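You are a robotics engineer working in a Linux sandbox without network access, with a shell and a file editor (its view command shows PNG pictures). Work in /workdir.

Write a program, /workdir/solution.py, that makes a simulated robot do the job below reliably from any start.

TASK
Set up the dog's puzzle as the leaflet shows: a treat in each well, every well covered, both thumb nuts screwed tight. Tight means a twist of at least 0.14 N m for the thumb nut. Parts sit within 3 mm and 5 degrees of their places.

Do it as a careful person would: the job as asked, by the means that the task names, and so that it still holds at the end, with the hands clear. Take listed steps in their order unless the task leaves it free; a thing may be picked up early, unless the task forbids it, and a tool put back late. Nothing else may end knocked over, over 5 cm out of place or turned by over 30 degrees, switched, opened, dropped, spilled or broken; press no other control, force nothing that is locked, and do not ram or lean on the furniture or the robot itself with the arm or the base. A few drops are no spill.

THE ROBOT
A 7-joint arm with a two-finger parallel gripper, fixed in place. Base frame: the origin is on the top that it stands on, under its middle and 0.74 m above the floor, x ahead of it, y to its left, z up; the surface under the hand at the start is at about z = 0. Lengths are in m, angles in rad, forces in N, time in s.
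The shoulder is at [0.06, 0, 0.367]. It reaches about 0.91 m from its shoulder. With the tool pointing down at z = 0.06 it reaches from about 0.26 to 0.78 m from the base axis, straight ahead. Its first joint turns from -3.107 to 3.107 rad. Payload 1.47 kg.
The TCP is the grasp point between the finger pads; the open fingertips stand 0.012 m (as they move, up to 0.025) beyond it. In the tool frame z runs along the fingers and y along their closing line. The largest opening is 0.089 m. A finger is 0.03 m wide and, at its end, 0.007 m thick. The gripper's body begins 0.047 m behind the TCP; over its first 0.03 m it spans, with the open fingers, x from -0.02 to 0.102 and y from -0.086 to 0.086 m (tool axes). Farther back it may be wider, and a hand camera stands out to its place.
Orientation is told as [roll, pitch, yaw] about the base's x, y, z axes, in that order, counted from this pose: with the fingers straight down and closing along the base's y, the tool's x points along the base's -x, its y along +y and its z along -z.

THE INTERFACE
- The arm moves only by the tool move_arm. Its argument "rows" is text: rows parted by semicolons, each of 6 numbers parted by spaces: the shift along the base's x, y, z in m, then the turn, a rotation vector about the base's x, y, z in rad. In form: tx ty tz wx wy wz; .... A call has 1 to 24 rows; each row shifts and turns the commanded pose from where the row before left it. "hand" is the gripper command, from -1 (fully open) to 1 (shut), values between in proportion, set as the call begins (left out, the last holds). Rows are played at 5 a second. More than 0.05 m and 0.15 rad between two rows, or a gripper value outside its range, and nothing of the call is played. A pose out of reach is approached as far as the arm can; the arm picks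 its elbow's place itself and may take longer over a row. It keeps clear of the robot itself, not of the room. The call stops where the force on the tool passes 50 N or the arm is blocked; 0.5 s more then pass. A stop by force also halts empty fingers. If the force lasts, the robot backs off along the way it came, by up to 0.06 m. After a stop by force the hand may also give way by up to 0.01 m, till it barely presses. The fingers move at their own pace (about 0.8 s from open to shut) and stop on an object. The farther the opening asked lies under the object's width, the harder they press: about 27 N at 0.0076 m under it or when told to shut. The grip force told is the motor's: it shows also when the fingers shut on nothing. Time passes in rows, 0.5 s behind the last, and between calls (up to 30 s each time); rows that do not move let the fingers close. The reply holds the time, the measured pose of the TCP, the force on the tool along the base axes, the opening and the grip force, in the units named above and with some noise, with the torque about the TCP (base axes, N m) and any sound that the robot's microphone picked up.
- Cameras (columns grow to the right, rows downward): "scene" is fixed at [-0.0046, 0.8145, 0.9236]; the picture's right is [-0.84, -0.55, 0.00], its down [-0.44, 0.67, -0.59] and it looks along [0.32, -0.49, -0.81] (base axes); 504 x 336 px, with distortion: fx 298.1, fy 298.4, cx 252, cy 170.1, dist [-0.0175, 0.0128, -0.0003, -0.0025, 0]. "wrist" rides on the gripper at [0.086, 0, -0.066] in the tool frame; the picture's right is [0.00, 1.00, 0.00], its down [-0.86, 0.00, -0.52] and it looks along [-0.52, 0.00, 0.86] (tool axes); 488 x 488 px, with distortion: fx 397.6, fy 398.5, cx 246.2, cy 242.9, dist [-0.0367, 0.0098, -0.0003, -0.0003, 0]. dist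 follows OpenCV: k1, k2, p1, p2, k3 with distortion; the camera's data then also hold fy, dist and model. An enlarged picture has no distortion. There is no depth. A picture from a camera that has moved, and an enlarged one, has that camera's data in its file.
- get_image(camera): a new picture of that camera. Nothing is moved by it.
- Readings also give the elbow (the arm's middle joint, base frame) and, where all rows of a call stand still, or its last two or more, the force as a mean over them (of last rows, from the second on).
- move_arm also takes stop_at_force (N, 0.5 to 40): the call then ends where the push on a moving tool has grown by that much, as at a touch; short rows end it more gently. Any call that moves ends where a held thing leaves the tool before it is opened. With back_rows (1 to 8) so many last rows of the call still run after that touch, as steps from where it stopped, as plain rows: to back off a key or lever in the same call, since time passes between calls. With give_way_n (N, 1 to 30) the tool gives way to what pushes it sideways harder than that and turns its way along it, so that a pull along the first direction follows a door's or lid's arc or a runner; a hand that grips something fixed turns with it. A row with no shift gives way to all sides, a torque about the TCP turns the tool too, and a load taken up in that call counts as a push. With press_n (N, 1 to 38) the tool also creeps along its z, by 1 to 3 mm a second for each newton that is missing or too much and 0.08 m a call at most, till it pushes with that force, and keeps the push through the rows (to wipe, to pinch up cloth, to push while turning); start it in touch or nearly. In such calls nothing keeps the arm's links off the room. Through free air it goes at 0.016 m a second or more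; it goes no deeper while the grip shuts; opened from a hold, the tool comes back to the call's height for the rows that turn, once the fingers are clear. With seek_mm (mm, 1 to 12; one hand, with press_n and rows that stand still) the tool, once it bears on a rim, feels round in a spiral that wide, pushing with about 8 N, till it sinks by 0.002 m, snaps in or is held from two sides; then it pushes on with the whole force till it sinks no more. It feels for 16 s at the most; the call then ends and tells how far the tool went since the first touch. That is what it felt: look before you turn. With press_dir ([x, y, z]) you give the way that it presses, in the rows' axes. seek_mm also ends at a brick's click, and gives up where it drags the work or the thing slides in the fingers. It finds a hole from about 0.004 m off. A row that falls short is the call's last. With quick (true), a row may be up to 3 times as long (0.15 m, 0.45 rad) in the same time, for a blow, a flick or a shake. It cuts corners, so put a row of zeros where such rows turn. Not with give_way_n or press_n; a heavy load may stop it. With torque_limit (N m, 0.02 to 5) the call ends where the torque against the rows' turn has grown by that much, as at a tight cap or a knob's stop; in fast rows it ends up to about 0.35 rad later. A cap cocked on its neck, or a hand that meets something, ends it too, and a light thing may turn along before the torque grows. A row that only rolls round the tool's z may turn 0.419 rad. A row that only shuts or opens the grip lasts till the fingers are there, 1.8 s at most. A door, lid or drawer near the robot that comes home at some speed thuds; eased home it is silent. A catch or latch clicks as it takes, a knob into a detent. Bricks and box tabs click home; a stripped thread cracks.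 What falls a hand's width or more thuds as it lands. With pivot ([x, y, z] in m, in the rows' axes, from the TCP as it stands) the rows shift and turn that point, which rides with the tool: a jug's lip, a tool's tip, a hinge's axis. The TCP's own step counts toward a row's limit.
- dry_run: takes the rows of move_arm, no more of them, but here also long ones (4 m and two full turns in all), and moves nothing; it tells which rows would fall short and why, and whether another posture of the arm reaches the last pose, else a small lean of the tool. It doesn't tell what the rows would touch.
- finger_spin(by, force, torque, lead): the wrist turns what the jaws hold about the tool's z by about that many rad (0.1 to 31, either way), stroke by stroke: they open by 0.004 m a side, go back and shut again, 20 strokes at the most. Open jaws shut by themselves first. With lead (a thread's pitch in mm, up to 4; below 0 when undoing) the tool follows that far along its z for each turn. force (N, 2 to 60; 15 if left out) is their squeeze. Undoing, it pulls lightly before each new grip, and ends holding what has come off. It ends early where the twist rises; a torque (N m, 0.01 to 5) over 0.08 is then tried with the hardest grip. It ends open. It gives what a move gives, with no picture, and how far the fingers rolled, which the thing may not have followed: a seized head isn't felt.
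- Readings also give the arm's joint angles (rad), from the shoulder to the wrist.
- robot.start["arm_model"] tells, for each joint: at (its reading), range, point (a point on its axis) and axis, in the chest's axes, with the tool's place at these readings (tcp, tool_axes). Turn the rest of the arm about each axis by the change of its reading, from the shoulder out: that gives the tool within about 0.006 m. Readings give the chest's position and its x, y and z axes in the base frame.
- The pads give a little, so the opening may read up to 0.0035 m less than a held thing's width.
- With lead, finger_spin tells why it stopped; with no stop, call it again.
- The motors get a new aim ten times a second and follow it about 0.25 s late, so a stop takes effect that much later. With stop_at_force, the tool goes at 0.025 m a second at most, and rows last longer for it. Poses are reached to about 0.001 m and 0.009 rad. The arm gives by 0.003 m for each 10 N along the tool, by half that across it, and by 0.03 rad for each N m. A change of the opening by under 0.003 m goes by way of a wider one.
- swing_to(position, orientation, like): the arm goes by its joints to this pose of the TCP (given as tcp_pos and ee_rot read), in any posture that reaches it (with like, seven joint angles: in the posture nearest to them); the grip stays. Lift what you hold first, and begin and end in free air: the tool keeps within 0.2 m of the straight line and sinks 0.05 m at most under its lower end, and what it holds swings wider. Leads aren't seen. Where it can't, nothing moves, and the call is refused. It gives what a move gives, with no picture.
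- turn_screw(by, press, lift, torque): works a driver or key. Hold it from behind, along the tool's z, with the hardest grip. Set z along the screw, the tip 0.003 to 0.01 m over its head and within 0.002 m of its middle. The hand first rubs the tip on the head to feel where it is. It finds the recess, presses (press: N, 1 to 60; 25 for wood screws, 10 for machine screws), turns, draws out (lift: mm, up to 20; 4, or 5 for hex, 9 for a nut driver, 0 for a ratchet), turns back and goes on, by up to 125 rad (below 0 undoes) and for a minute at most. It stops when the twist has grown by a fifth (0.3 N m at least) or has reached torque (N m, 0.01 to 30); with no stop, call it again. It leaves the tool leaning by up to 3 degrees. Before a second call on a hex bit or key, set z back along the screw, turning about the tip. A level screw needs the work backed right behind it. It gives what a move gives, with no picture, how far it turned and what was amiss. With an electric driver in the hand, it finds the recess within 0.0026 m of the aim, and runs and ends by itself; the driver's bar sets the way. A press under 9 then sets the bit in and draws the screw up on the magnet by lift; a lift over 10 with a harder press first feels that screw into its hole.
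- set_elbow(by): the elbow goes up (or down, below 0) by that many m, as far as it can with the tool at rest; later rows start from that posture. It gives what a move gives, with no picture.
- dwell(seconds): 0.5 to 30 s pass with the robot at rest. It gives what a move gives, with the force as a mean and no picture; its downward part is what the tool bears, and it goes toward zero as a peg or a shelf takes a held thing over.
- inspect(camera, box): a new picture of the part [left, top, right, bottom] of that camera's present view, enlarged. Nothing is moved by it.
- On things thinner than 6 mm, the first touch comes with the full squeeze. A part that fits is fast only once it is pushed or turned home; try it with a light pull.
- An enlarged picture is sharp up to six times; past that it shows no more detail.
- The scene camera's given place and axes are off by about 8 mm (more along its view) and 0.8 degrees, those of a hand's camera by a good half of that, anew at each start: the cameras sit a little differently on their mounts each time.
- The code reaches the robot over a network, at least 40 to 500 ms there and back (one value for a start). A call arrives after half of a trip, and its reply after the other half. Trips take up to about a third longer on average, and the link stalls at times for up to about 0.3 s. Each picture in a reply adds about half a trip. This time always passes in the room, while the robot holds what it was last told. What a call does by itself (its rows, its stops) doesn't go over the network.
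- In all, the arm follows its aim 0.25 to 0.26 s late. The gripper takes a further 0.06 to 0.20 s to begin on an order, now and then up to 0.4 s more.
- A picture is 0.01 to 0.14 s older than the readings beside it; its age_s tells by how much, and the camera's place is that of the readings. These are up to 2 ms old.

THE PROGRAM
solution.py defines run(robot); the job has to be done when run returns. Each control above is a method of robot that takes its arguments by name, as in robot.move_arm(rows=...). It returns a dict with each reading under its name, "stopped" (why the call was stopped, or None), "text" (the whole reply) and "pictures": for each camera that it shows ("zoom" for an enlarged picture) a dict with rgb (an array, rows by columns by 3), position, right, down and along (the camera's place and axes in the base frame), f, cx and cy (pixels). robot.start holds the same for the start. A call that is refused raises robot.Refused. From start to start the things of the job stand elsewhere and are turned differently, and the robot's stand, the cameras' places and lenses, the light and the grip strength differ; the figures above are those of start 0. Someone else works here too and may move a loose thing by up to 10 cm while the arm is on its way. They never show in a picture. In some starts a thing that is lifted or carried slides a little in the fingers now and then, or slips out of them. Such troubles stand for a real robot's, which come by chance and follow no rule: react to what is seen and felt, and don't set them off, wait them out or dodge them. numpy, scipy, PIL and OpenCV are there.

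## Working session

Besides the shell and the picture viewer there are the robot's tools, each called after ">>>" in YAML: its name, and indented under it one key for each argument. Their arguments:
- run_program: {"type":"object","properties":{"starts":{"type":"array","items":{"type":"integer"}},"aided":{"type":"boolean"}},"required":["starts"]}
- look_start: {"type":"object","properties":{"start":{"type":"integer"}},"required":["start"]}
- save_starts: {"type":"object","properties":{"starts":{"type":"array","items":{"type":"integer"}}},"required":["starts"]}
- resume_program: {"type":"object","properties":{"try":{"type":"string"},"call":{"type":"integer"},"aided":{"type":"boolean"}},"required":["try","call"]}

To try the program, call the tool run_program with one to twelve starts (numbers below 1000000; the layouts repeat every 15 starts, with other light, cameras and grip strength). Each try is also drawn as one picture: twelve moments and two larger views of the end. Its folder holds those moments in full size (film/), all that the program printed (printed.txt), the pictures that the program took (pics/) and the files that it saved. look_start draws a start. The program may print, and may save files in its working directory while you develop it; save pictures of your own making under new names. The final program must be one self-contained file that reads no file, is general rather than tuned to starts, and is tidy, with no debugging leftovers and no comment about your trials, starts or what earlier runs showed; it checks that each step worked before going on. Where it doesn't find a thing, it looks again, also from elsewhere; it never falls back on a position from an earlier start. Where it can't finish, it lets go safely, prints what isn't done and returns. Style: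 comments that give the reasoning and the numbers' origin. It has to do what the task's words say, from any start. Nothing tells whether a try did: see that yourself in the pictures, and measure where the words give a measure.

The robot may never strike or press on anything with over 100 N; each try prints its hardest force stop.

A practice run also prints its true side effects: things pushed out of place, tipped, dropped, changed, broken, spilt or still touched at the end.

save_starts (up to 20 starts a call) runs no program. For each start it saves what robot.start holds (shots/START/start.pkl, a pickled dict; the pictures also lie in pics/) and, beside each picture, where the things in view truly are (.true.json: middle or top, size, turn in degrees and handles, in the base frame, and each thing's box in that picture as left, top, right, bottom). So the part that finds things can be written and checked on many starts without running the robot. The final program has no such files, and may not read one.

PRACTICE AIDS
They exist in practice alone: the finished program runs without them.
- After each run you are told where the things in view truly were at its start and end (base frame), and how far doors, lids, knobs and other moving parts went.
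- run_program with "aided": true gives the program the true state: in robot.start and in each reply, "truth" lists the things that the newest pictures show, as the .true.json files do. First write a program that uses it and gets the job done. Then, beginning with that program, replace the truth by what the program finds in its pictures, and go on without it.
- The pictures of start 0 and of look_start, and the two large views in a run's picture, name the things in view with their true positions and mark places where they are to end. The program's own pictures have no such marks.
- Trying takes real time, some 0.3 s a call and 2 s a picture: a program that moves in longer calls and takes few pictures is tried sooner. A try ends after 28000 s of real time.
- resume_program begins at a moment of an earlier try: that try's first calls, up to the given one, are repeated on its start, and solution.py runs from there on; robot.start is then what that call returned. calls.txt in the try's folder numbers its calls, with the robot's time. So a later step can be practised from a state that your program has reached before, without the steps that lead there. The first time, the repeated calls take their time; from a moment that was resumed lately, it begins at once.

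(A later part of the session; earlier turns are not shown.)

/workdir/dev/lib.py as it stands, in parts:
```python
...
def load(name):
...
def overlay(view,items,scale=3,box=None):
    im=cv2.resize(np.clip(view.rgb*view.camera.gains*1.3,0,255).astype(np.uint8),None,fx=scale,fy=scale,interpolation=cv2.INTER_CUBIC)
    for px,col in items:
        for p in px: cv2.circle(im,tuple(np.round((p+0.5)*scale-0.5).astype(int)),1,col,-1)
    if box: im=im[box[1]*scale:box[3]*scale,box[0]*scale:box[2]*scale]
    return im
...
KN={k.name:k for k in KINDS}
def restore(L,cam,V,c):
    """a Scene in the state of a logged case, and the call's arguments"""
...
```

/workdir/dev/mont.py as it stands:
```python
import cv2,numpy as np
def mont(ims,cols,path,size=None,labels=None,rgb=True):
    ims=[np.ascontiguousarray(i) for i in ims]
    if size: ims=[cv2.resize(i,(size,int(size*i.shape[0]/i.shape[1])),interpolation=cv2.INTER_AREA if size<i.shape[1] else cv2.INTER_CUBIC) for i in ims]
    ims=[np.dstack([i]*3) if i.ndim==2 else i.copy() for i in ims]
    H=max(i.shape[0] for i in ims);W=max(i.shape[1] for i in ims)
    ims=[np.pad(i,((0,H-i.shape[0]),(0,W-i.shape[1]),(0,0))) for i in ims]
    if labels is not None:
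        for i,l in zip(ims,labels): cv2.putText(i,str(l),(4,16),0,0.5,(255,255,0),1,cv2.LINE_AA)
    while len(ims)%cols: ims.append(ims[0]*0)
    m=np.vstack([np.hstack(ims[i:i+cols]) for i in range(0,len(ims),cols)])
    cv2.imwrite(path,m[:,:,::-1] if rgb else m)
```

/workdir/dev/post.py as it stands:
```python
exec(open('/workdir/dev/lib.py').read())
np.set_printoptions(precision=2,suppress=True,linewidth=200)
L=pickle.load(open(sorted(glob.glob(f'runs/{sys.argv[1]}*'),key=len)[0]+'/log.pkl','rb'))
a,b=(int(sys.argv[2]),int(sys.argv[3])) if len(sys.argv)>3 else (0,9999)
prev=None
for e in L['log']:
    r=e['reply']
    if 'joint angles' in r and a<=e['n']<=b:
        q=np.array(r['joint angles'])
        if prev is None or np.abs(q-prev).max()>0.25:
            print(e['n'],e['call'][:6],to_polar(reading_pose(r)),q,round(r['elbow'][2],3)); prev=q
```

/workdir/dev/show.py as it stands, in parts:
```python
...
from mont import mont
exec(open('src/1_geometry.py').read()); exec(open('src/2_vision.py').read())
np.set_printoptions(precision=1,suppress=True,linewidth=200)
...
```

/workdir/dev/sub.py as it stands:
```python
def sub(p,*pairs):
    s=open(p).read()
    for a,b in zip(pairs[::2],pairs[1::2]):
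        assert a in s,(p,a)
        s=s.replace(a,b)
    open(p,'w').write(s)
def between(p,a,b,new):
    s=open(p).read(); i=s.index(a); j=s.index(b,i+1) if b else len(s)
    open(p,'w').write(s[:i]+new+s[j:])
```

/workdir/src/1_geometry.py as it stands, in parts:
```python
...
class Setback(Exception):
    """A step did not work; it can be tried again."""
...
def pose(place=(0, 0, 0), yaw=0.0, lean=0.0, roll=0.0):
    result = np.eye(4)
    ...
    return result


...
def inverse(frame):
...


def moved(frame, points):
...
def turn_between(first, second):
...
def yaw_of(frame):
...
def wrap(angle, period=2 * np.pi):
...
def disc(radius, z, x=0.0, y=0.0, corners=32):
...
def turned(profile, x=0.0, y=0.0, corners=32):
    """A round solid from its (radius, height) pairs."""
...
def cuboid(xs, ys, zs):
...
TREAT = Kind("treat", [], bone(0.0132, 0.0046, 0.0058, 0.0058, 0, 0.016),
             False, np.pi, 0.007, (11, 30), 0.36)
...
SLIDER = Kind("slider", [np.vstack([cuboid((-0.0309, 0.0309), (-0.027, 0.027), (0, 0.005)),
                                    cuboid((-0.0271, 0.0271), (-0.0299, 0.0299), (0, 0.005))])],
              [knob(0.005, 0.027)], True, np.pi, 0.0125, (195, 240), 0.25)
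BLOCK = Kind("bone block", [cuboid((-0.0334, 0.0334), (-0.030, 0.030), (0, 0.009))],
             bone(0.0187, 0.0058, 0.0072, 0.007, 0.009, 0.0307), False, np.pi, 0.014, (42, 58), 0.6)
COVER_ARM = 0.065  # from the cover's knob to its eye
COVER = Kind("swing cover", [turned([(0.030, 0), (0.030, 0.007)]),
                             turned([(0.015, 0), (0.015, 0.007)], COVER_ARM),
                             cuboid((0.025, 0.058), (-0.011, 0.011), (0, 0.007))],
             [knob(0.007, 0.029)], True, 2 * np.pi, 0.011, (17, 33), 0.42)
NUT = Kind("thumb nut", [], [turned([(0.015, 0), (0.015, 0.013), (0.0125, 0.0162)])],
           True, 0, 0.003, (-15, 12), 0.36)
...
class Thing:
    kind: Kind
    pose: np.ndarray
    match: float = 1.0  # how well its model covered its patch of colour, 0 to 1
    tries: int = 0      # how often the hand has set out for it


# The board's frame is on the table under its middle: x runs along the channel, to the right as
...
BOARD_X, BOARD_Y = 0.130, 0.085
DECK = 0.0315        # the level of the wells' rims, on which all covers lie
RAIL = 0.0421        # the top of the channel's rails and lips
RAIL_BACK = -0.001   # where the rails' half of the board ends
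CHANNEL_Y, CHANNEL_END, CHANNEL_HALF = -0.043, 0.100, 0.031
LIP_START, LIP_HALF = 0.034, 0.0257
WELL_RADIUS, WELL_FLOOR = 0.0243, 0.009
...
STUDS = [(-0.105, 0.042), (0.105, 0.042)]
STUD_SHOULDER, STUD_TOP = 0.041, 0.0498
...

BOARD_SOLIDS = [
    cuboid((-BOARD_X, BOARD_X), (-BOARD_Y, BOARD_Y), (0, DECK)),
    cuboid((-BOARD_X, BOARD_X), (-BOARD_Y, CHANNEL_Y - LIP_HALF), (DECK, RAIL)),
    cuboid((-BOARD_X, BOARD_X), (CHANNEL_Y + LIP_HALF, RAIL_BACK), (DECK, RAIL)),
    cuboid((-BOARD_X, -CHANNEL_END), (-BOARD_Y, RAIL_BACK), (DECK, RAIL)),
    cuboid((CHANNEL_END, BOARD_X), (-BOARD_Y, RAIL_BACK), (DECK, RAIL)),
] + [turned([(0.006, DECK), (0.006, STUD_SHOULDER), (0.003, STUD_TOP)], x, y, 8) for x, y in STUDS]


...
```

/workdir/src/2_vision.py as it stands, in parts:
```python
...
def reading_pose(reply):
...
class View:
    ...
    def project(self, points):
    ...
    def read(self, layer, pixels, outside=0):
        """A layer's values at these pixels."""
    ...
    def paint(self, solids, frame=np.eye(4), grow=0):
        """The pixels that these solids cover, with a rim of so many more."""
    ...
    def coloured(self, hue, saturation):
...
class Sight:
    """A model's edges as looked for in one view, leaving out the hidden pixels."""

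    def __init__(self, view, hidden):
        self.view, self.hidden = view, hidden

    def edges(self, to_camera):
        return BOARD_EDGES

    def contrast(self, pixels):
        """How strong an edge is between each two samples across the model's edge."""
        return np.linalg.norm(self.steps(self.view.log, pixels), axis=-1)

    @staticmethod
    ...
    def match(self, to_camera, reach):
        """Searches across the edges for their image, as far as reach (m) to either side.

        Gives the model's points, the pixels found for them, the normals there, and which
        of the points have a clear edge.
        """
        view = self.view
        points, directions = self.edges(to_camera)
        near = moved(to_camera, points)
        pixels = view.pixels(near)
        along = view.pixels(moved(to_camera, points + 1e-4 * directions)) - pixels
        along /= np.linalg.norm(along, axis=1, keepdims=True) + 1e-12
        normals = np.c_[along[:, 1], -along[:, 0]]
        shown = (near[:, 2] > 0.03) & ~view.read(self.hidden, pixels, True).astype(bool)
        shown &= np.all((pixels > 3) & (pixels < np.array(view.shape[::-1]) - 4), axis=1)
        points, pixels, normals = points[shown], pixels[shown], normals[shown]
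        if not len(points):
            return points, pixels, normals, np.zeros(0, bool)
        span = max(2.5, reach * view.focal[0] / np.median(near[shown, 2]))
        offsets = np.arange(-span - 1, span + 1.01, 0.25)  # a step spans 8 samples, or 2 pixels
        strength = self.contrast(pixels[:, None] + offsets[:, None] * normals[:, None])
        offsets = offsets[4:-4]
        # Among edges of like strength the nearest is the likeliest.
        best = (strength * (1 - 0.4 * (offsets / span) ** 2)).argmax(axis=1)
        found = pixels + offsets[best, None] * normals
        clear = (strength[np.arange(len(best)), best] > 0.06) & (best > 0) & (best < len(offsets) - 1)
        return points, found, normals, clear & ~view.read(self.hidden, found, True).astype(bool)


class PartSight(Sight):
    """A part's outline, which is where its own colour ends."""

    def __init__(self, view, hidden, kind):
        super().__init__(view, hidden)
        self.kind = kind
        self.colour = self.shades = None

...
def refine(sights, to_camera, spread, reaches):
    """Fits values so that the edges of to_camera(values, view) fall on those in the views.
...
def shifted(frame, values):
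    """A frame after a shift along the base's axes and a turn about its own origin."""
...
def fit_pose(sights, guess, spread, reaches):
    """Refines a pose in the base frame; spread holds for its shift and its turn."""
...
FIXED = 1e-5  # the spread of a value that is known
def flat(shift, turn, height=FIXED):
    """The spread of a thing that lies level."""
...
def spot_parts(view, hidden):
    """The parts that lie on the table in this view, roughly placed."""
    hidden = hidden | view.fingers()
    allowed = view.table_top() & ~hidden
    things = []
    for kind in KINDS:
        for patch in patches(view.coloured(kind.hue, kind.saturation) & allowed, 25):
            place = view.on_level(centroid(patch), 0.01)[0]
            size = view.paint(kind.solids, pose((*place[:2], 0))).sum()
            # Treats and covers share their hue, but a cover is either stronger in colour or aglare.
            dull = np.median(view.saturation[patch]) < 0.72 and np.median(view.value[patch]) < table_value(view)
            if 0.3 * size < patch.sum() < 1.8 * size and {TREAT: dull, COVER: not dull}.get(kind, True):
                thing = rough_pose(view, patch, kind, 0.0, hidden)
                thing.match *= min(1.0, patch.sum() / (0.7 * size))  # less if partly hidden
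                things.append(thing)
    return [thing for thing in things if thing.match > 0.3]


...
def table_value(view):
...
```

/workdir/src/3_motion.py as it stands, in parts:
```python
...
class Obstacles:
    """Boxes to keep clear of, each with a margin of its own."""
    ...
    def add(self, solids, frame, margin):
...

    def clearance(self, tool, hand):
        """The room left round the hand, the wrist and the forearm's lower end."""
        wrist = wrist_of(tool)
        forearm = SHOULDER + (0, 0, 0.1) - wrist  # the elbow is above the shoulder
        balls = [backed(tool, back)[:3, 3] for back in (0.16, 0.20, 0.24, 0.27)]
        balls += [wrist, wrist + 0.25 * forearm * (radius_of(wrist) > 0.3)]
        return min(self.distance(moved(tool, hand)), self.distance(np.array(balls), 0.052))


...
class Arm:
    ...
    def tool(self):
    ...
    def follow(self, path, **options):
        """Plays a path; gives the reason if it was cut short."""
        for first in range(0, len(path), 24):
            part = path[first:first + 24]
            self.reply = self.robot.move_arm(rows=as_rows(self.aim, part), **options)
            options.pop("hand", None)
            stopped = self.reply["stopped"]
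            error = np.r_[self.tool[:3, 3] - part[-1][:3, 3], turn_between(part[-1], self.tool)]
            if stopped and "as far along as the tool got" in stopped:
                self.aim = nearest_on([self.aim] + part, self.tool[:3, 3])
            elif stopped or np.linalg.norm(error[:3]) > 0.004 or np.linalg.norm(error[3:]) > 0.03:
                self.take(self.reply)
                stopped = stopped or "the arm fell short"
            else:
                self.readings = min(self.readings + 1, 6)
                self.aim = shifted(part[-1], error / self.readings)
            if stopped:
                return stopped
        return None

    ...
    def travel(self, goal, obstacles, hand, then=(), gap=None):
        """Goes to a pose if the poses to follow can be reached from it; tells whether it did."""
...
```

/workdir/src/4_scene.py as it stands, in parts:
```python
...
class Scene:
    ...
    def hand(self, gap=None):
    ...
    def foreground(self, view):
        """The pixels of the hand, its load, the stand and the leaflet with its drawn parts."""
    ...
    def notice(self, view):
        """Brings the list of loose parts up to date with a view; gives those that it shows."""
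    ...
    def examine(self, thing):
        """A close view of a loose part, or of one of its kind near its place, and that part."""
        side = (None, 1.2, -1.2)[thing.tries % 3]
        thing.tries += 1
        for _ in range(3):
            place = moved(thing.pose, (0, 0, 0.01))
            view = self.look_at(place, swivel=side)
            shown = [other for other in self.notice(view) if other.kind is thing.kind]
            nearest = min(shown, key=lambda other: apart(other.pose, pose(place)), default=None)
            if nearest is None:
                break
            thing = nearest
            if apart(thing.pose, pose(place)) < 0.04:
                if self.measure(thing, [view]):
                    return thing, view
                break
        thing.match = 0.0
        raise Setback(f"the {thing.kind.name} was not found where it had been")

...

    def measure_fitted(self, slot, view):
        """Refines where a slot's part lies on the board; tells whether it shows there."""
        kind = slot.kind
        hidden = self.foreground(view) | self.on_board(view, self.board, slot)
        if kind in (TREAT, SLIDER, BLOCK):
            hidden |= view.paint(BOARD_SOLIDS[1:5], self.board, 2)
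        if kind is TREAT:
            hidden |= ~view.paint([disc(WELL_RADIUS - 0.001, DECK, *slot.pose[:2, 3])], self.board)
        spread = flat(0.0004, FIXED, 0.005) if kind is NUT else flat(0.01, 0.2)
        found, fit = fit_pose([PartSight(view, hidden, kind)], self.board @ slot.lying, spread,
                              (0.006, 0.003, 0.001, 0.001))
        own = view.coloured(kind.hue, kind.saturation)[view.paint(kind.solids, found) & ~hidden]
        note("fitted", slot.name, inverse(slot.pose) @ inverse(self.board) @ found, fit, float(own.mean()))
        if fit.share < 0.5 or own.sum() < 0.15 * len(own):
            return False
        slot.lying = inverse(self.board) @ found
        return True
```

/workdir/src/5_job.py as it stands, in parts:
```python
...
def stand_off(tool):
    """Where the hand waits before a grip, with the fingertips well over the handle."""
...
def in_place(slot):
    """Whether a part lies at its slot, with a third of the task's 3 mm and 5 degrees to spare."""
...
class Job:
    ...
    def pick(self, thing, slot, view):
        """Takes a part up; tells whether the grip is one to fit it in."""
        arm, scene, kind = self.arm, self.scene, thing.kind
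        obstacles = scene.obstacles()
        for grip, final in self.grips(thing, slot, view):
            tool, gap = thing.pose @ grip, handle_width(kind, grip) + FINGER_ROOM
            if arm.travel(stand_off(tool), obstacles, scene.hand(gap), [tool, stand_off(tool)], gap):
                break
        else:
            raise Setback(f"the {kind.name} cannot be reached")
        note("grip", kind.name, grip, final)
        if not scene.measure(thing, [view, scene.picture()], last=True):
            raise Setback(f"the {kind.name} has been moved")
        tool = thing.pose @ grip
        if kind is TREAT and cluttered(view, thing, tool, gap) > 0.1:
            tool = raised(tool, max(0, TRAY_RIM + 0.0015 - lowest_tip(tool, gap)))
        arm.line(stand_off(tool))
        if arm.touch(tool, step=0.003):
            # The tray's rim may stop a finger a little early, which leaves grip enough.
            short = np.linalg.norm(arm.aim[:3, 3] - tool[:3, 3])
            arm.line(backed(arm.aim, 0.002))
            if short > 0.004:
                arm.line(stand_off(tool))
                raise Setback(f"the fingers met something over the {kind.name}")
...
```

View /workdir/my/show.png

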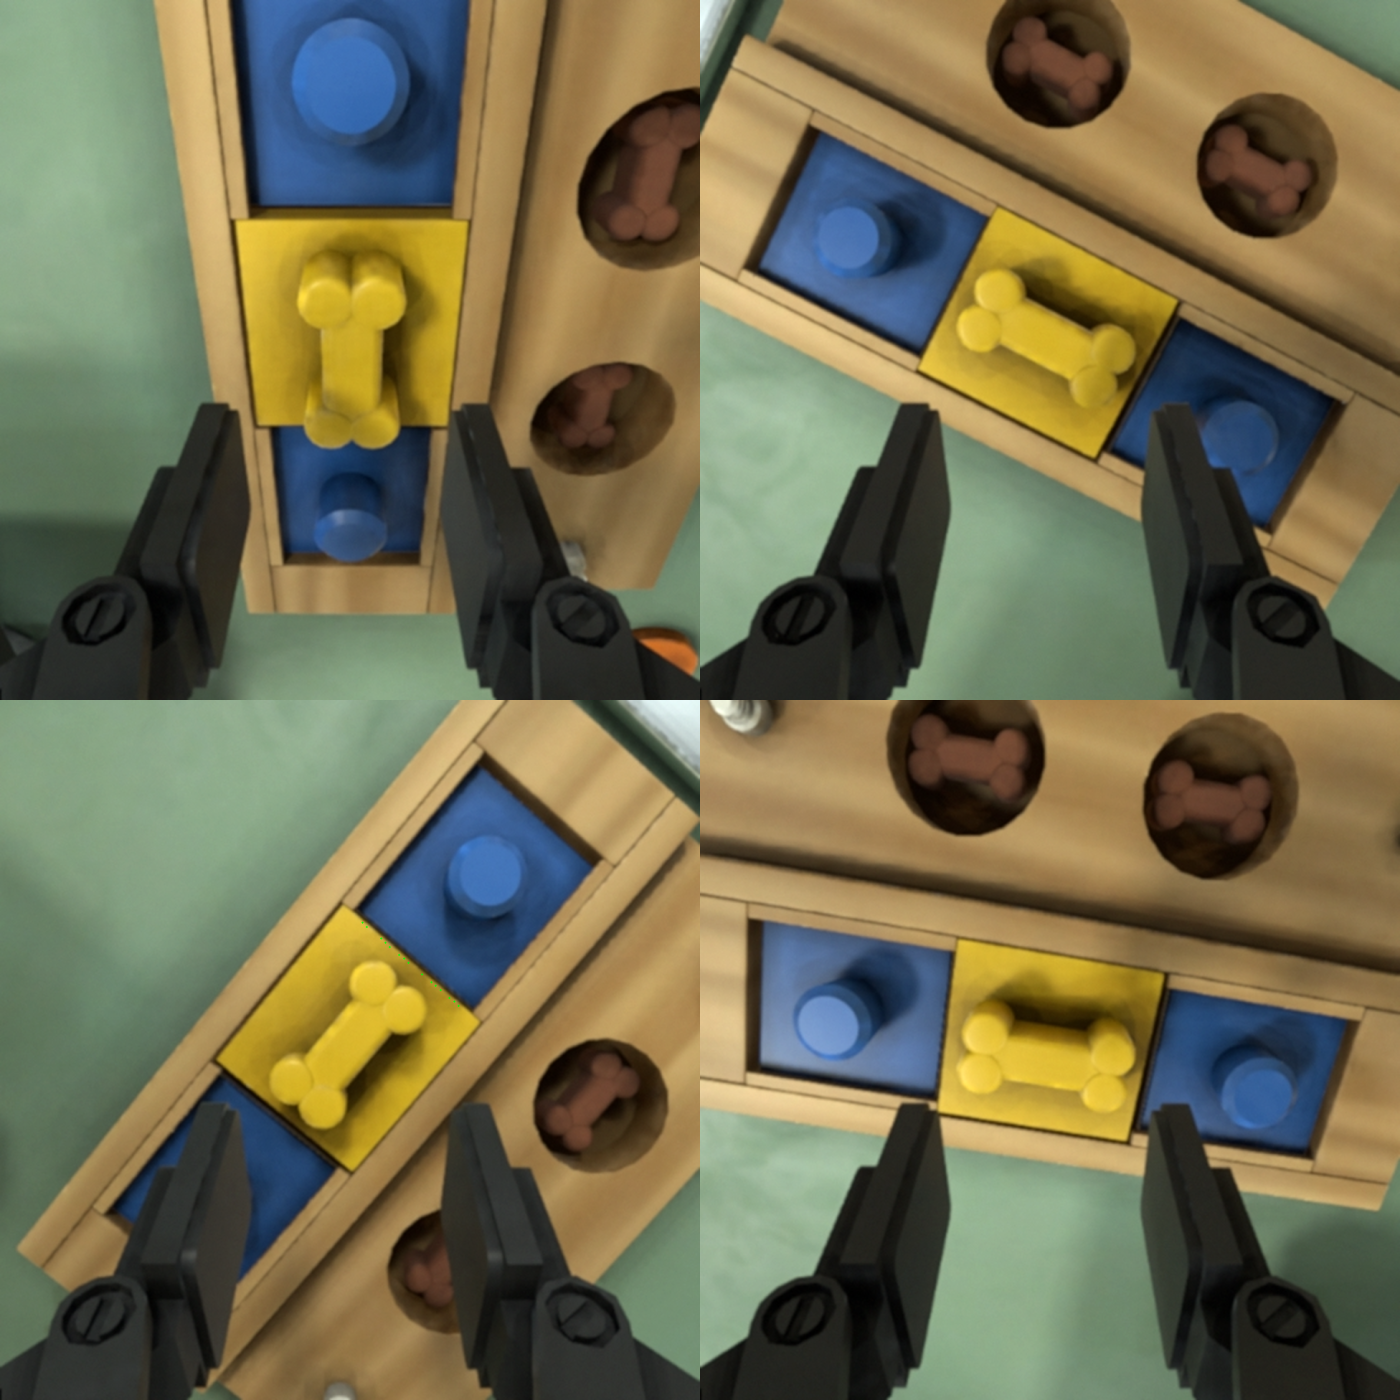

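```bash
cd /workdir && cat > dev/lag.py <<'EOF'
"""end error of each move_arm call against the previous reading plus its rows"""
exec(open("/workdir/dev/lib.py").read())
np.set_printoptions(precision=2,suppress=True,linewidth=200)
for r in [r for a in sys.argv[1:] for r in sorted(glob.glob(f'runs/{a}*'))]:
    L=pickle.load(open(r+'/log.pkl','rb')); last=L['start']
    short={n[0] for n in L['notes'] if n[1]=='setback' and 'fell short' in n[2]}
    for e in L['log']:
        R=e['reply']
        if e['call']=='move_arm' and not R['stopped']:
            P=reading_pose(last)
            rows=[np.array(x.split(),float) for x in e['args']['rows'].split(';')]
            for x in rows: P=shifted(P,x)
            T=reading_pose(R); d=1000*np.linalg.norm(T[:3,3]-P[:3,3]); a=np.linalg.norm(turn_between(P,T))
            if d>4 or a>0.03 or e['n'] in short: print(r[5:],e['n'],'*' if e['n'] in short else ' ',e['stack'][1:3],len(rows),'last row',round(1000*np.linalg.norm(rows[-1][:3])),round(np.linalg.norm(rows[-1][3:]),2),'err',round(d,1),round(a,3),np.array(R['joint angles']),round(R['time']-last['time'],1))
        if 'tcp_pos' in R: last=R
EOF
python3 dev/lag.py 024 | cut -c1-200 | head -50
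```

```text
024_start20 185 * ['line', 'touch'] 15 last row 3 0.0 err 8.0 0.0 [-0.26  0.21 -0.2   3.02  0.24  0.37 -0.14] 3.7
024_start25 406   ['travel', 'pick'] 8 last row 0 0.0 err 4.3 0.007 [ 1.21  0.69  0.52  2.   -0.59  0.6   0.3 ] 2.4
024_start28 189 * ['travel', 'look_at'] 24 last row 33 0.13 err 5.3 0.002 [ 0.15 -0.76 -0.55  2.72 -0.31  0.85 -0.32] 6.1
024_start28 191 * ['travel', 'look_at'] 24 last row 0 0.0 err 5.8 0.008 [ 0.95 -0.32  0.72  2.84  0.14  0.5   1.13] 6.0
024_start28 216   ['travel', 'survey'] 10 last row 0 0.0 err 4.2 0.007 [-0.59 -0.73 -0.5   2.38 -0.42  1.2   0.37] 3.6
024_start28 219   ['travel', 'survey'] 10 last row 0 0.0 err 4.6 0.008 [-0.9  -0.82 -0.64  2.36 -0.56  1.27  0.49] 3.6
024_start28 255   ['travel', 'look_at'] 20 last row 0 0.0 err 4.7 0.003 [ 0.61 -0.47  1.12  2.81  0.52  0.57  0.84] 4.8
024_start30 49 * ['line', 'touch'] 15 last row 3 0.0 err 19.7 0.001 [ 1.16  0.21 -0.05  2.98 -0.25 -0.04  1.08] 3.2
024_start30 61 * ['line', 'touch'] 16 last row 3 0.0 err 16.8 0.001 [ 1.11  0.23 -0.1   2.95 -0.6  -0.04  1.33] 3.1
024_start36 21   ['travel', 'look_at'] 24 last row 36 0.07 err 4.2 0.009 [ 0.04 -0.39 -0.06  2.42 -0.04  0.56  0.02] 8.1
024_start36 22   ['travel', 'look_at'] 13 last row 0 0.0 err 4.9 0.005 [-0.24 -0.27 -0.24  2.41 -0.14  0.45  0.1 ] 3.5
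024_start36 140   ['travel', 'bring'] 17 last row 0 0.0 err 4.1 0.005 [-0.06  0.54 -0.32  2.02  0.27  0.63  0.39] 4.6
```

```bash
cd /workdir && python3 dev/show.py 024_start30 40 72 -c -k=grip,setback,closed | cut -c1-200; python3 dev/post.py 024_start30 40 75; python3 - <<'EOF'
import pickle
for r,ns in (('024_start30',(49,61)),('024_start20',(185,)),('024_start28',(189,191))):
    L=pickle.load(open(f'/workdir/runs/{r}/log.pkl','rb'))
    for n in ns: print(r,n,L['log'][n-1]['reply']['text'][:330].replace('\n',' | '))
EOF
```

```text
46 grip treat [-0.  -0.  31.4][180.   0. -90.] False
49 setback the arm fell short
58 grip treat [-0.  -0.  31.4][180.   0. -90.] False
61 setback the arm fell short
67 grip treat [-0.  -0.  32.2][180.   0.  -0.] True
71 closed 0.0198 0.0208 28.1 [-0.4 -0.3 0.2]
40 dry_run ['travel', 'look_at', 'examine'] {'rows': 8} every row is in reach   
41 move_arm ['travel', 'look_at', 'examine'] {'rows': 10} [160.  230.8 175.9] [0.4, 0.1, 0.5] 0.0889 
42 get_image ['_picture', 'look_at', 'examine'] {'camera': 'wrist'} taken   
43 set_elbow ['travel', 'pick', 'fetch'] {'by': 0.3} [160. 231. 176.] [0.2, 0.2, -0.4] 0.0889 
44 dry_run ['travel', 'pick', 'fetch'] {'rows': 24} every row is in reach   
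45 move_arm ['travel', 'pick', 'fetch'] {'rows': 24, 'hand': -0.21621621621621623} [186.6 304.2 132.2] [0.3, 0.8, -0.7] 0.0541 
46 move_arm ['travel', 'pick', 'fetch'] {'rows': 18} [154.6 229.9  76.4] [0.8, -0.2, 0.2] 0.0541 
47 get_image ['_picture', 'pick', 'fetch'] {'camera': 'wrist'} taken   
48 move_arm ['line', 'pick', 'fetch'] {'rows': 1} [154.6 230.   75.3] [-0.2, 0.5, -0.1] 0.0541 
49 move_arm ['line', 'touch', 'pick'] {'rows': 15, 'stop_at_force': 3.0} [154.4 229.9  50.2] [-0.3, 0.7, 0.9] 0.0541 
50 dry_run ['travel', 'look_at', 'examine'] {'rows': 24} every row is in reach   
51 move_arm ['travel', 'look_at', 'examine'] {'rows': 24} [161.  225.2 167.6] [-1.2, -0.1, 1.4] 0.0541 
52 move_arm ['travel', 'look_at', 'examine'] {'rows': 7} [159.9 224.7 173.1] [-0.5, -0.5, -0.4] 0.0541 
53 get_image ['_picture', 'look_at', 'examine'] {'camera': 'wrist'} taken   
54 set_elbow ['travel', 'pick', 'fetch'] {'by': 0.3} [160.3 224.4 173.2] [-0.6, -0.5, -0.3] 0.0541 
55 dry_run ['travel', 'pick', 'fetch'] {'rows': 24} would fall short: row 23 (row 23: the arm would meet the rob   
56 dry_run ['travel', 'pick', 'fetch'] {'rows': 24} every row is in reach   
57 move_arm ['travel', 'pick', 'fetch'] {'rows': 24, 'hand': -0.21621621621621623} [187.4 304.8 126.2] [0.1, 0.4, -1.0] 0.0541 
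58 move_arm ['travel', 'pick', 'fetch'] {'rows': 12} [154.  229.8  76.9] [0.3, -0.4, -0.4] 0.0541 
59 get_image ['_picture', 'pick', 'fetch'] {'camera': 'wrist'} taken   
60 move_arm ['line', 'pick', 'fetch'] {'rows': 1} [154.7 229.   76.6] [0.5, 0.3, -0.2] 0.0541 
61 move_arm ['line', 'touch', 'pick'] {'rows': 16, 'stop_at_force': 3.0} [154.9 230.   48.3] [-0.3, 0.4, 0.0] 0.0541 
62 dry_run ['travel', 'look_at', 'examine'] {'rows': 11} every row is in reach   
63 move_arm ['travel', 'look_at', 'examine'] {'rows': 13} [150.3 378.7 175.3] [0.2, 0.3, 0.6] 0.0541 
64 get_image ['_picture', 'look_at', 'examine'] {'camera': 'wrist'} taken   
65 set_elbow ['travel', 'pick', 'fetch'] {'by': 0.3} [150.3 378.5 175.2] [-0.3, -0.6, 0.0] 0.0541 
66 dry_run ['travel', 'pick', 'fetch'] {'rows': 22} every row is in reach   
67 move_arm ['travel', 'pick', 'fetch'] {'rows': 22, 'hand': 0.1711711711711712} [158.5 382.9  76.3] [-0.6, -0.1, 0.0] 0.0369 
68 get_image ['_picture', 'pick', 'fetch'] {'camera': 'wrist'} taken   
69 move_arm ['line', 'pick', 'fetch'] {'rows': 1} [157.7 383.7  77.3] [0.3, 0.1, 0.0] 0.0369 
70 move_arm ['line', 'touch', 'pick'] {'rows': 16, 'stop_at_force': 3.0} [157.6 382.9  32.6] [-0.1, -0.2, 0.3] 0.0369 
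71 move_arm ['pick', 'fetch', 'fill'] {'rows': 1, 'hand': 1.0} [157.6 382.8  32.8] [-0.4, -0.3, 0.2] 0.0198 
72 move_arm ['line', 'pick', 'fetch'] {'rows': 4} [158.  381.4  76.9] [-0.3, -0.2, 0.2] 0.0198 
41 move_a [ 1.16  0.25  0.18  1.53  0.35 -0.  ] [ 0.43 -0.46  0.54  2.91  0.78  0.89 -2.35] 0.648
45 move_a [ 1.18  0.33  0.13 -0.35  0.09 -0.  ] [ 0.21 -0.1   1.03  2.82  0.18  0.3   0.24] 0.661
46 move_a [ 1.18  0.25  0.08 -0.9  -0.    0.  ] [ 0.98  0.04  0.17  3.01 -0.09  0.09  0.96] 0.659
51 move_a [ 1.15  0.25  0.17  1.01  0.32 -0.01] [ 1.61 -0.77 -1.03  3.09 -0.64  0.56 -0.88] 0.595
54 set_el [ 1.15  0.25  0.17  1.23  0.35 -0.  ] [ 1.09 -0.53 -0.18  3.05  0.45  0.62 -1.81] 0.648
57 move_a [ 1.17  0.33  0.13 -0.69  0.03 -0.  ] [ 0.72 -0.01  0.47  2.77 -0.03  0.35  0.72] 0.659
58 move_a [ 1.18  0.25  0.08 -0.91 -0.    0.  ] [ 0.71  0.05  0.41  3.   -0.19  0.1   1.04] 0.659
61 move_a [ 1.18  0.25  0.05 -0.9  -0.    0.  ] [ 1.11  0.23 -0.1   2.95 -0.6  -0.04  1.33] 0.637
63 move_a [ 1.34  0.39  0.18 -0.92  0.35 -0.01] [ 0.15 -0.21  1.3   2.69 -0.3   0.34  1.32] 0.656
65 set_el [ 1.34  0.39  0.18 -0.92  0.35 -0.01] [ 0.46 -0.1   0.95  2.67 -0.59  0.39  1.53] 0.662
67 move_a [ 1.32  0.4   0.08  0.76 -0.    0.  ] [ 0.4   0.52  0.81  2.45 -0.88  0.48 -0.12] 0.603
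73 set_el [1.32 0.39 0.08 0.77 0.   0.  ] [ 0.66  0.4   0.57  2.48 -0.62  0.38 -0.32] 0.618
024_start30 49 time: 109.2 | tcp_pos: [0.1544, 0.2299, 0.0502] | ee_rot: [0.004, -0.001, -2.864] | wrist_force: [-0.3, 0.7, 0.9] | torque: [0.02, 0.01, -0.02] | finger_gap: 0.0541 | grasp_force: 0.1 | joint angles: [1.162, 0.209, -0.052, 2.976, -0.246, -0.042, 1.079] | elbow: [0.1087, 0.1032, 0.6459] | out of reach, approached as far as the arm can: row 11 (row
024_start30 61 time: 137.3 | tcp_pos: [0.1549, 0.23, 0.0483] | ee_rot: [0.004, -0.002, -2.862] | wrist_force: [-0.3, 0.4, 0.0] | torque: [0.03, -0.01, -0.02] | finger_gap: 0.0541 | grasp_force: 0.1 | joint angles: [1.107, 0.23, -0.096, 2.946, -0.6, -0.038, 1.333] | elbow: [0.1194, 0.105, 0.6371] | out of reach, approached as far as the arm can: row 11 (row 11: 
024_start20 185 time: 314.0 | tcp_pos: [0.1639, -0.0624, 0.0398] | ee_rot: [0.002, -0.449, 2.564] | wrist_force: [0.2, 1.1, -0.1] | torque: [0.02, 0.0, -0.02] | finger_gap: 0.0372 | grasp_force: 0.1 | joint angles: [-0.262, 0.213, -0.204, 3.016, 0.239, 0.374, -0.138] | elbow: [0.1665, -0.0427, 0.646] | joints allow a turn about the tool's z of: [0.0, -1.222] | che
024_start28 189 time: 316.9 | tcp_pos: [0.3762, -0.1102, 0.3145] | ee_rot: [0.0, 0.29, -2.963] | wrist_force: [0.0, -0.3, 0.3] | torque: [-0.01, -0.02, -0.01] | finger_gap: 0.0279 | grasp_force: 0.1 | joint angles: [0.154, -0.756, -0.548, 2.719, -0.307, 0.855, -0.316] | elbow: [-0.1024, -0.0556, 0.6123] | joints allow a turn about the tool's z of: [4.538, -3.316
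024_start28 191 time: 322.9 | tcp_pos: [0.0733, 0.3123, 0.1709] | ee_rot: [0.0, 0.152, -2.744] | wrist_force: [0.0, -0.3, 0.3] | torque: [0.0, 0.01, -0.01] | finger_gap: 0.0279 | grasp_force: 0.1 | joint angles: [0.949, -0.321, 0.716, 2.843, 0.138, 0.499, 1.127] | elbow: [0.0001, -0.0294, 0.6593] | joints allow a turn about the tool's z of: [2.094, -4.538] | chest
```

```bash
cd /workdir && python3 - <<'EOF'
exec(open('dev/sub.py').read())
sub('src/2_vision.py','''            # Treats and covers share their hue, but a cover is either stronger in colour or aglare.
            dull = np.median(view.saturation[patch]) < 0.72 and np.median(view.value[patch]) < table_value(view)
            if 0.3 * size < patch.sum() < 1.8 * size and {TREAT: dull, COVER: not dull}.get(kind, True):
''','''            # Treats and covers share their hue, but a cover is either stronger in colour or aglare.
            strong = np.median(view.saturation[patch]) > 0.72
            light = np.median(view.value[patch]) / table_value(view)
            likely = {TREAT: not strong and light < 1.35, COVER: strong or light > 1}.get(kind, True)
            if likely and 0.3 * size < patch.sum() < 1.8 * size:
''','''    """A model's edges as looked for in one view, leaving out the hidden pixels."""

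    def __init__(self, view, hidden):
        self.view, self.hidden = view, hidden
''','''    """A model's edges as looked for in one view.

    Edges in the hidden pixels are left out, and so are those that lie behind the blockers.
    """

    def __init__(self, view, hidden, blockers=None):
        self.view, self.hidden, self.blockers = view, hidden, blockers
''','''        points, pixels, normals = points[shown], pixels[shown], normals[shown]
''','''        if self.blockers:
            shown &= ~self.blockers.hide(view.pose[:3, 3], moved(view.pose, near))
        points, pixels, normals = points[shown], pixels[shown], normals[shown]
''','''    def __init__(self, view, hidden, kind):
        super().__init__(view, hidden)
''','''    def __init__(self, view, hidden, kind, blockers=None):
        super().__init__(view, hidden, blockers)
''')
sub('src/3_motion.py','''    def clearance(self, tool, hand):''','''    def hide(self, eye, points):
        """Which of the points lie in or behind a box, as seen from the eye."""
        hidden = np.zeros(len(points), bool)
        for to_box, half, margin in self.boxes:
            start = moved(to_box, eye)
            ways = moved(to_box, points) - start + 1e-12
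            shares = np.array([(side * (half + margin) - start) / ways for side in (-1, 1)])
            hidden |= shares.min(axis=0).max(axis=1) < np.minimum(shares.max(axis=0).min(axis=1), 1)
        return hidden

    def clearance(self, tool, hand):''','''            elif stopped or np.linalg.norm(error[:3]) > 0.004 or np.linalg.norm(error[3:]) > 0.03:
''','''            elif stopped or np.linalg.norm(error[:3]) > slack or np.linalg.norm(error[3:]) > 0.03:
''','''            if stopped and "as far along''','''            slack = 0.004 + 0.01 * np.ptp([tool[:3, 3] for tool in path], axis=0).sum()  # long moves settle late
            if stopped and "as far along''')
sub('src/1_geometry.py','''BOARD_SOLIDS = [
    cuboid((-BOARD_X, BOARD_X), (-BOARD_Y, BOARD_Y), (0, DECK)),
    cuboid((-BOARD_X, BOARD_X), (-BOARD_Y, CHANNEL_Y - LIP_HALF), (DECK, RAIL)),
    cuboid((-BOARD_X, BOARD_X), (CHANNEL_Y + LIP_HALF, RAIL_BACK), (DECK, RAIL)),
    cuboid((-BOARD_X, -CHANNEL_END), (-BOARD_Y, RAIL_BACK), (DECK, RAIL)),
    cuboid((CHANNEL_END, BOARD_X), (-BOARD_Y, RAIL_BACK), (DECK, RAIL)),
] + [turned([(0.006, DECK), (0.006, STUD_SHOULDER), (0.003, STUD_TOP)], x, y, 8) for x, y in STUDS]
''','''RAIL_SOLIDS = [
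    cuboid((-BOARD_X, BOARD_X), (-BOARD_Y, CHANNEL_Y - CHANNEL_HALF), (DECK, RAIL)),
    cuboid((-BOARD_X, BOARD_X), (CHANNEL_Y + CHANNEL_HALF, RAIL_BACK), (DECK, RAIL)),
    cuboid((-BOARD_X, -CHANNEL_END), (-BOARD_Y, RAIL_BACK), (DECK, RAIL)),
    cuboid((CHANNEL_END, BOARD_X), (-BOARD_Y, RAIL_BACK), (DECK, RAIL)),
] + [cuboid((i * LIP_START, i * CHANNEL_END), CHANNEL_Y + j * np.array([LIP_HALF, CHANNEL_HALF]), (DECK, RAIL))
     for i in (-1, 1) for j in (-1, 1)]
BOARD_SOLIDS = [cuboid((-BOARD_X, BOARD_X), (-BOARD_Y, BOARD_Y), (0, DECK))] + RAIL_SOLIDS + [
    turned([(0.006, DECK), (0.006, STUD_SHOULDER), (0.003, STUD_TOP)], x, y, 8) for x, y in STUDS]
''','''    tries: int = 0      # how often the hand has set out for it
''','''    tries: int = 0      # how often the hand has set out for it
    failed: tuple = ()  # the grips that the hand could not close on it
''')
between('src/4_scene.py','    def measure_fitted(self',None,'''    def measure_fitted(self, slot, view):
        """Refines where a slot's part lies on the board; tells whether it shows there."""
        kind, hidden = slot.kind, self.foreground(view)
        if kind is TREAT:
            hidden |= ~view.paint([disc(WELL_RADIUS - 0.001, DECK, *slot.pose[:2, 3])], self.board)
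        blockers = Obstacles()
        blockers.add(RAIL_SOLIDS, self.board, 0.0003)
        for other in self.slots:
            if other.lying is not None and other is not slot:
                blockers.add(other.kind.solids, self.board @ other.lying, 0.0003)
        spread = flat(0.0005, FIXED, 0.005) if kind is NUT else flat(0.01, 0.2)
        found, fit = fit_pose([PartSight(view, hidden, kind, blockers)], self.board @ slot.lying, spread,
                              (0.006, 0.003, 0.001, 0.001))
        own = view.coloured(kind.hue, kind.saturation)[view.paint(kind.solids, found) & ~hidden]
        note("fitted", slot.name, inverse(slot.pose) @ inverse(self.board) @ found, fit, own.sum() / max(1, len(own)))
        if fit.share < 0.5 or own.sum() < 0.15 * len(own):
            return False
        slot.lying = inverse(self.board) @ found
        return True
''')
sub('src/4_scene.py','''            shown = [other for other in self.notice(view) if other.kind is thing.kind]
''','''            shown = [other for other in self.notice(view) if other.kind is thing.kind]
            shown += [thing] * (thing in self.loose and thing.match > 0)  # glare may hide its colour
''')
sub('src/5_job.py','''            if arm.travel(stand_off(tool), obstacles, scene.hand(gap), [tool, stand_off(tool)], gap):
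                break
        else:
            raise Setback(f"the {kind.name} cannot be reached")''','''            if (not any(np.allclose(grip, failed) for failed in thing.failed)
                    and arm.travel(stand_off(tool), obstacles, scene.hand(gap), [tool, stand_off(tool)], gap)):
                break
        else:
            thing.failed = ()
            raise Setback(f"the {kind.name} cannot be reached")''','''        tool = thing.pose @ grip
        if kind is TREAT and''','''        tool = thing.pose @ grip
        thing.failed += (grip,)
        if kind is TREAT and''')
EOF
cat > dev/t_fitted.py <<'EOF'
"""re-runs measure_fitted on logged cases; error against truth"""
exec(open("/workdir/dev/lib.py").read())
TN={'treat':'bone treat','slider':'puzzle slider','bone block':'bone block','swing cover':'swing cover','thumb nut':'thumb nut'}
last=[]
def note(*a):
    if a[0]=='fitted': last.append(a)
R=[]
for r in [r for a in sys.argv[1:] for r in sorted(glob.glob(f'runs/{a}*'))]:
    L,cam,V=load(r[5:])
    for c in L['cases']:
        if c['name']=='measure_fitted':
            sc,(slot,v)=restore(L,cam,V,c); kind=slot.kind
            ok=sc.measure_fitted(slot,v)
            mid=(kind.corners.min(axis=0)+kind.corners.max(axis=0))/2
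            p=moved(sc.board@slot.lying,mid)
            t=min([t for t in v.truth or [] if t['name']==TN[kind.name]],key=lambda t:np.linalg.norm(p-t['centre']),default=None)
            e=1000*(p-t['centre'])@sc.board[:3,:3] if t and np.linalg.norm(p-t['centre'])<0.02 else np.full(3,np.nan)
            dy=np.degrees(wrap(yaw_of(sc.board@slot.lying)-np.radians(t['yaw']),np.pi)) if t else np.nan
            R.append((r[-2:],c['n'],kind.name,ok,c['result'],last[-1][3].share,last[-1][4],np.r_[e,dy],L['log'][c['n']-1]['stack'][2],in_place(slot),slot.name))
for k in KN:
  for rev in (False,True):
    r=[x for x in R if x[2]==k and (x[8]=='follow_board' or x[8]=='look_at')==rev]
    if not r: continue
    E=np.array([x[7] for x in r if x[3]]); sh=np.array([x[5] for x in r])
    print(k,'far' if rev else 'near',len(r),'fail',sum(not x[3] for x in r),'was',sum(not x[4] for x in r),'share',100*np.percentile(sh,[5,25,50]),'mean',np.nanmean(E,0),'sd',np.nanstd(E,0),'max',np.nanmax(np.abs(E),0))
print('fail',[(x[0],x[1],x[10],round(x[5],2),round(x[6],2)) for x in R if not x[3]])
print('not in place',[(x[0],x[1],x[10]) for x in R if x[3] and not x[9]])
EOF
time python3 dev/t_fitted.py 024 2>&1 | sed 's/np.float64//g' | cut -c1-900
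```

```text
treat near 59 fail 0 was 0 share [79.7 85.5 89. ] mean [ 0.1 -0.2  0.3  0.1] sd [0.5 0.4 0.4 0.3] max [1.1 0.9 1.  0.9]
slider near 57 fail 0 was 6 share [89.8 97.5 99. ] mean [ 0.1 -0.2 -0.7 -0.1] sd [0.4 0.5 0.4 0.4] max [1.6 1.7 1.3 1.5]
slider far 20 fail 0 was 7 share [ 90.9  97.9 100. ] mean [ 0.  -0.  -0.7  0.1] sd [0.6 0.5 0.4 0.8] max [1.6 1.2 1.3 2.1]
bone block near 24 fail 0 was 10 share [73.1 81.7 91.3] mean [-0.  -0.2 -0.9 -0.1] sd [0.9 0.4 0.4 0.3] max [2.3 1.  1.5 0.6]
bone block far 10 fail 0 was 4 share [78.3 84.6 92.9] mean [-0.3 -0.4 -0.8 -0.1] sd [1.1 1.2 0.4 0.4] max [3.6 3.4 1.5 1. ]
swing cover near 22 fail 0 was 0 share [90.3 93.4 97.6] mean [ 0.  -0.1 -0.7 -0.1] sd [0.3 0.6 0.3 0.9] max [0.7 2.  1.3 3.8]
swing cover far 20 fail 0 was 0 share [ 99.9 100.  100. ] mean [-0.1  0.3 -0.7 -0.1] sd [0.5 0.5 0.4 0.9] max [1.1 1.9 1.3 3.6]
thumb nut near 30 fail 4 was 5 share [ 0.  85.7 89.5] mean [ -0.2  -0.    0.4 -19. ] sd [ 0.4  0.4  0.5 45.5] max [ 0.8  0.8  1.5 87.2]
thumb nut far 20 fail 4 was 5 share [ 0. 84. 91.] mean [ -0.3   0.   -0.1 -22.5] sd [ 0.4  0.5  0.6 53.1] max [ 0.8  1.   1.3 87.2]
fail [('20', 540, 'right thumb nut', (0.37), (0.59)), ('27', 486, 'left thumb nut', (0.0), (0.0)), ('27', 498, 'left thumb nut', (0.0), (0.0)), ('32', 473, 'left thumb nut', (0.0), (0.0)), ('33', 438, 'left thumb nut', (0.0), (0.0)), ('36', 469, 'left thumb nut', (0.0), (0.0)), ('36', 471, 'left thumb nut', (0.0), (0.0)), ('37', 447, 'left thumb nut', (0.0), (0.0))]
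not in place [('20', 252, 'left slider'), ('20', 285, 'right slider'), ('20', 547, 'bone block'), ('23', 192, 'left slider'), ('23', 223, 'right slider'), ('25', 217, 'left slider'), ('25', 246, 'right slider'), ('25', 465, 'bone block'), ('26', 188, 'left slider'), ('26', 217, 'right slider'), ('27', 208, 'left slider'), ('27', 244, 'right slider'), ('29', 194, 'left slider'), ('29', 240, 'right slider'), ('30', 213, 'left slider'), ('30', 262, 'right slider'), ('32', 192, 'left slider'), ('32', 222, 'right slider'), ('33', 210, 'left slider'), ('33', 238, 'right slider'), ('33', 438, 'left swing cover'), ('33', 439, 'left swing cover'), ('36', 208, 'left slider'), ('36', 236, 'right slider'), ('37', 189, 'left slider'), ('37', 219, 'right slider')]
real	0m34.094s
user	0m29.949s
sys	0m4.509s
```

```bash
cd /workdir && python3 - <<'EOF'
exec(open('dev/sub.py').read())
between('src/4_scene.py','        spread = flat(0.0005, FIXED, 0.005) if kind is NUT',None,'''        # What guides a part leaves it about a millimetre of play; a cover swings about its eye.
        spread = {TREAT: flat(0.01, 0.2), SLIDER: [0.01, *flat(0.0006, 0.015)[1:]], BLOCK: flat(0.0006, 0.015),
                  COVER: flat(0.0005, 0.2), NUT: flat(0.0005, FIXED, 0.005)}[kind]
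        pivot = pose((COVER_ARM * (kind is COVER), 0, 0))

        def lying(values):
            return shifted(slot.lying @ pivot, values) @ inverse(pivot)

        to_camera = inverse(view.pose) @ self.board
        fit = refine([PartSight(view, hidden, kind, blockers)], lambda values, _: to_camera @ lying(values),
                     spread, (0.006, 0.003, 0.001, 0.001)[kind is BLOCK:])
        place = view.paint(kind.solids, self.board @ lying(fit.values)) & ~hidden
        own = view.coloured(kind.hue, kind.saturation)[place]
        note("fitted", slot.name, inverse(slot.pose) @ lying(fit.values), fit, own.sum() / max(1, len(own)))
        if fit.share < 0.5 or own.sum() < 0.15 * len(own):
            return False
        slot.lying = lying(fit.values)
        return True
''')
EOF
cat > dev/v_fitted.py <<'EOF'
"""RUN:n:slot ..."""
exec(open("/workdir/dev/lib.py").read())
ims=[];lab=[];S=[]
_m=PartSight.match
def m(self,T,reach):
    r=_m(self,T,reach); S.append((T,r)); return r
PartSight.match=m
for arg in sys.argv[1:]:
    name,n,sl=arg.split(':'); L,cam,V=load(name)
    c=[c for c in L['cases'] if c['name']=='measure_fitted' and c['n']==int(n) and sl in c['args'][1][0][1]][0]
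    sc,(slot,v)=restore(L,cam,V,c); ok=sc.measure_fitted(slot,v); T,(pts,found,nor,clear)=S[-1]
    c=np.clip(v.project(moved(sc.board@slot.lying,[(0,0,0.01)]))[0].astype(int),120,368); h=120
    ims.append(overlay(v,[(v.pixels(moved(T,pts)),(0,255,0)),(found[clear],(255,0,255))],scale=3,box=(c[0]-h,c[1]-h,c[0]+h,c[1]+h))); lab.append(f'{name[-2:]}:{n} {ok}')
mont(ims,3,'my/show.png',size=500,labels=lab)
EOF
python3 dev/t_fitted.py 024 2>&1 | sed 's/np.float64//g' | cut -c1-500 | grep -v "^not in"; python3 dev/v_fitted.py 024_start20:547:block 024_start25:465:block 024_start20:540:nut 024_start27:486:nut "024_start27:498:left thumb" "024_start36:471:left thumb"
```

```text
treat near 59 fail 0 was 0 share [79.7 85.5 89. ] mean [ 0.1 -0.2  0.3  0.1] sd [0.5 0.4 0.4 0.3] max [1.1 0.9 1.  0.9]
slider near 57 fail 0 was 6 share [83.6 96.9 99. ] mean [ 0.1 -0.2 -0.7 -0.1] sd [0.4 0.5 0.4 0.4] max [1.6 1.6 1.3 0.8]
slider far 20 fail 0 was 7 share [ 88.   95.3 100. ] mean [ 0.1 -0.  -0.7  0. ] sd [0.6 0.5 0.4 0.5] max [1.6 1.2 1.3 0.9]
bone block near 24 fail 0 was 10 share [69.8 85.4 93.5] mean [-0.1 -0.3 -0.9 -0.2] sd [0.9 0.4 0.4 0.3] max [2.2 1.3 1.5 0.6]
bone block far 10 fail 0 was 4 share [72.4 77.5 85.1] mean [-0.3  0.1 -0.8 -0.1] sd [0.4 0.7 0.4 0.4] max [1.  1.2 1.5 0.7]
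swing cover near 22 fail 0 was 0 share [79.3 92.3 97.3] mean [ 0.   0.  -0.7 -0.2] sd [0.3 0.6 0.3 1. ] max [0.7 1.9 1.3 3.6]
swing cover far 20 fail 0 was 0 share [ 99.6 100.  100. ] mean [-0.1  0.1 -0.7  0. ] sd [0.5 0.4 0.4 0.6] max [1.  0.8 1.3 1.6]
thumb nut near 30 fail 4 was 5 share [ 0.  85.7 89.5] mean [ -0.2  -0.    0.4 -19. ] sd [ 0.4  0.4  0.5 45.5] max [ 0.8  0.8  1.5 87.2]
thumb nut far 20 fail 4 was 5 share [ 0. 84. 91.] mean [ -0.3   0.   -0.1 -22.5] sd [ 0.4  0.5  0.6 53.1] max [ 0.8  1.   1.3 87.2]
fail [('20', 540, 'right thumb nut', (0.37), (0.59)), ('27', 486, 'left thumb nut', (0.0), (0.0)), ('27', 498, 'left thumb nut', (0.0), (0.0)), ('32', 473, 'left thumb nut', (0.0), (0.0)), ('33', 438, 'left thumb nut', (0.0), (0.0)), ('36', 469, 'left thumb nut', (0.0), (0.0)), ('36', 471, 'left thumb nut', (0.0), (0.0)), ('37', 447, 'left thumb nut', (0.0), (0.0))]
```

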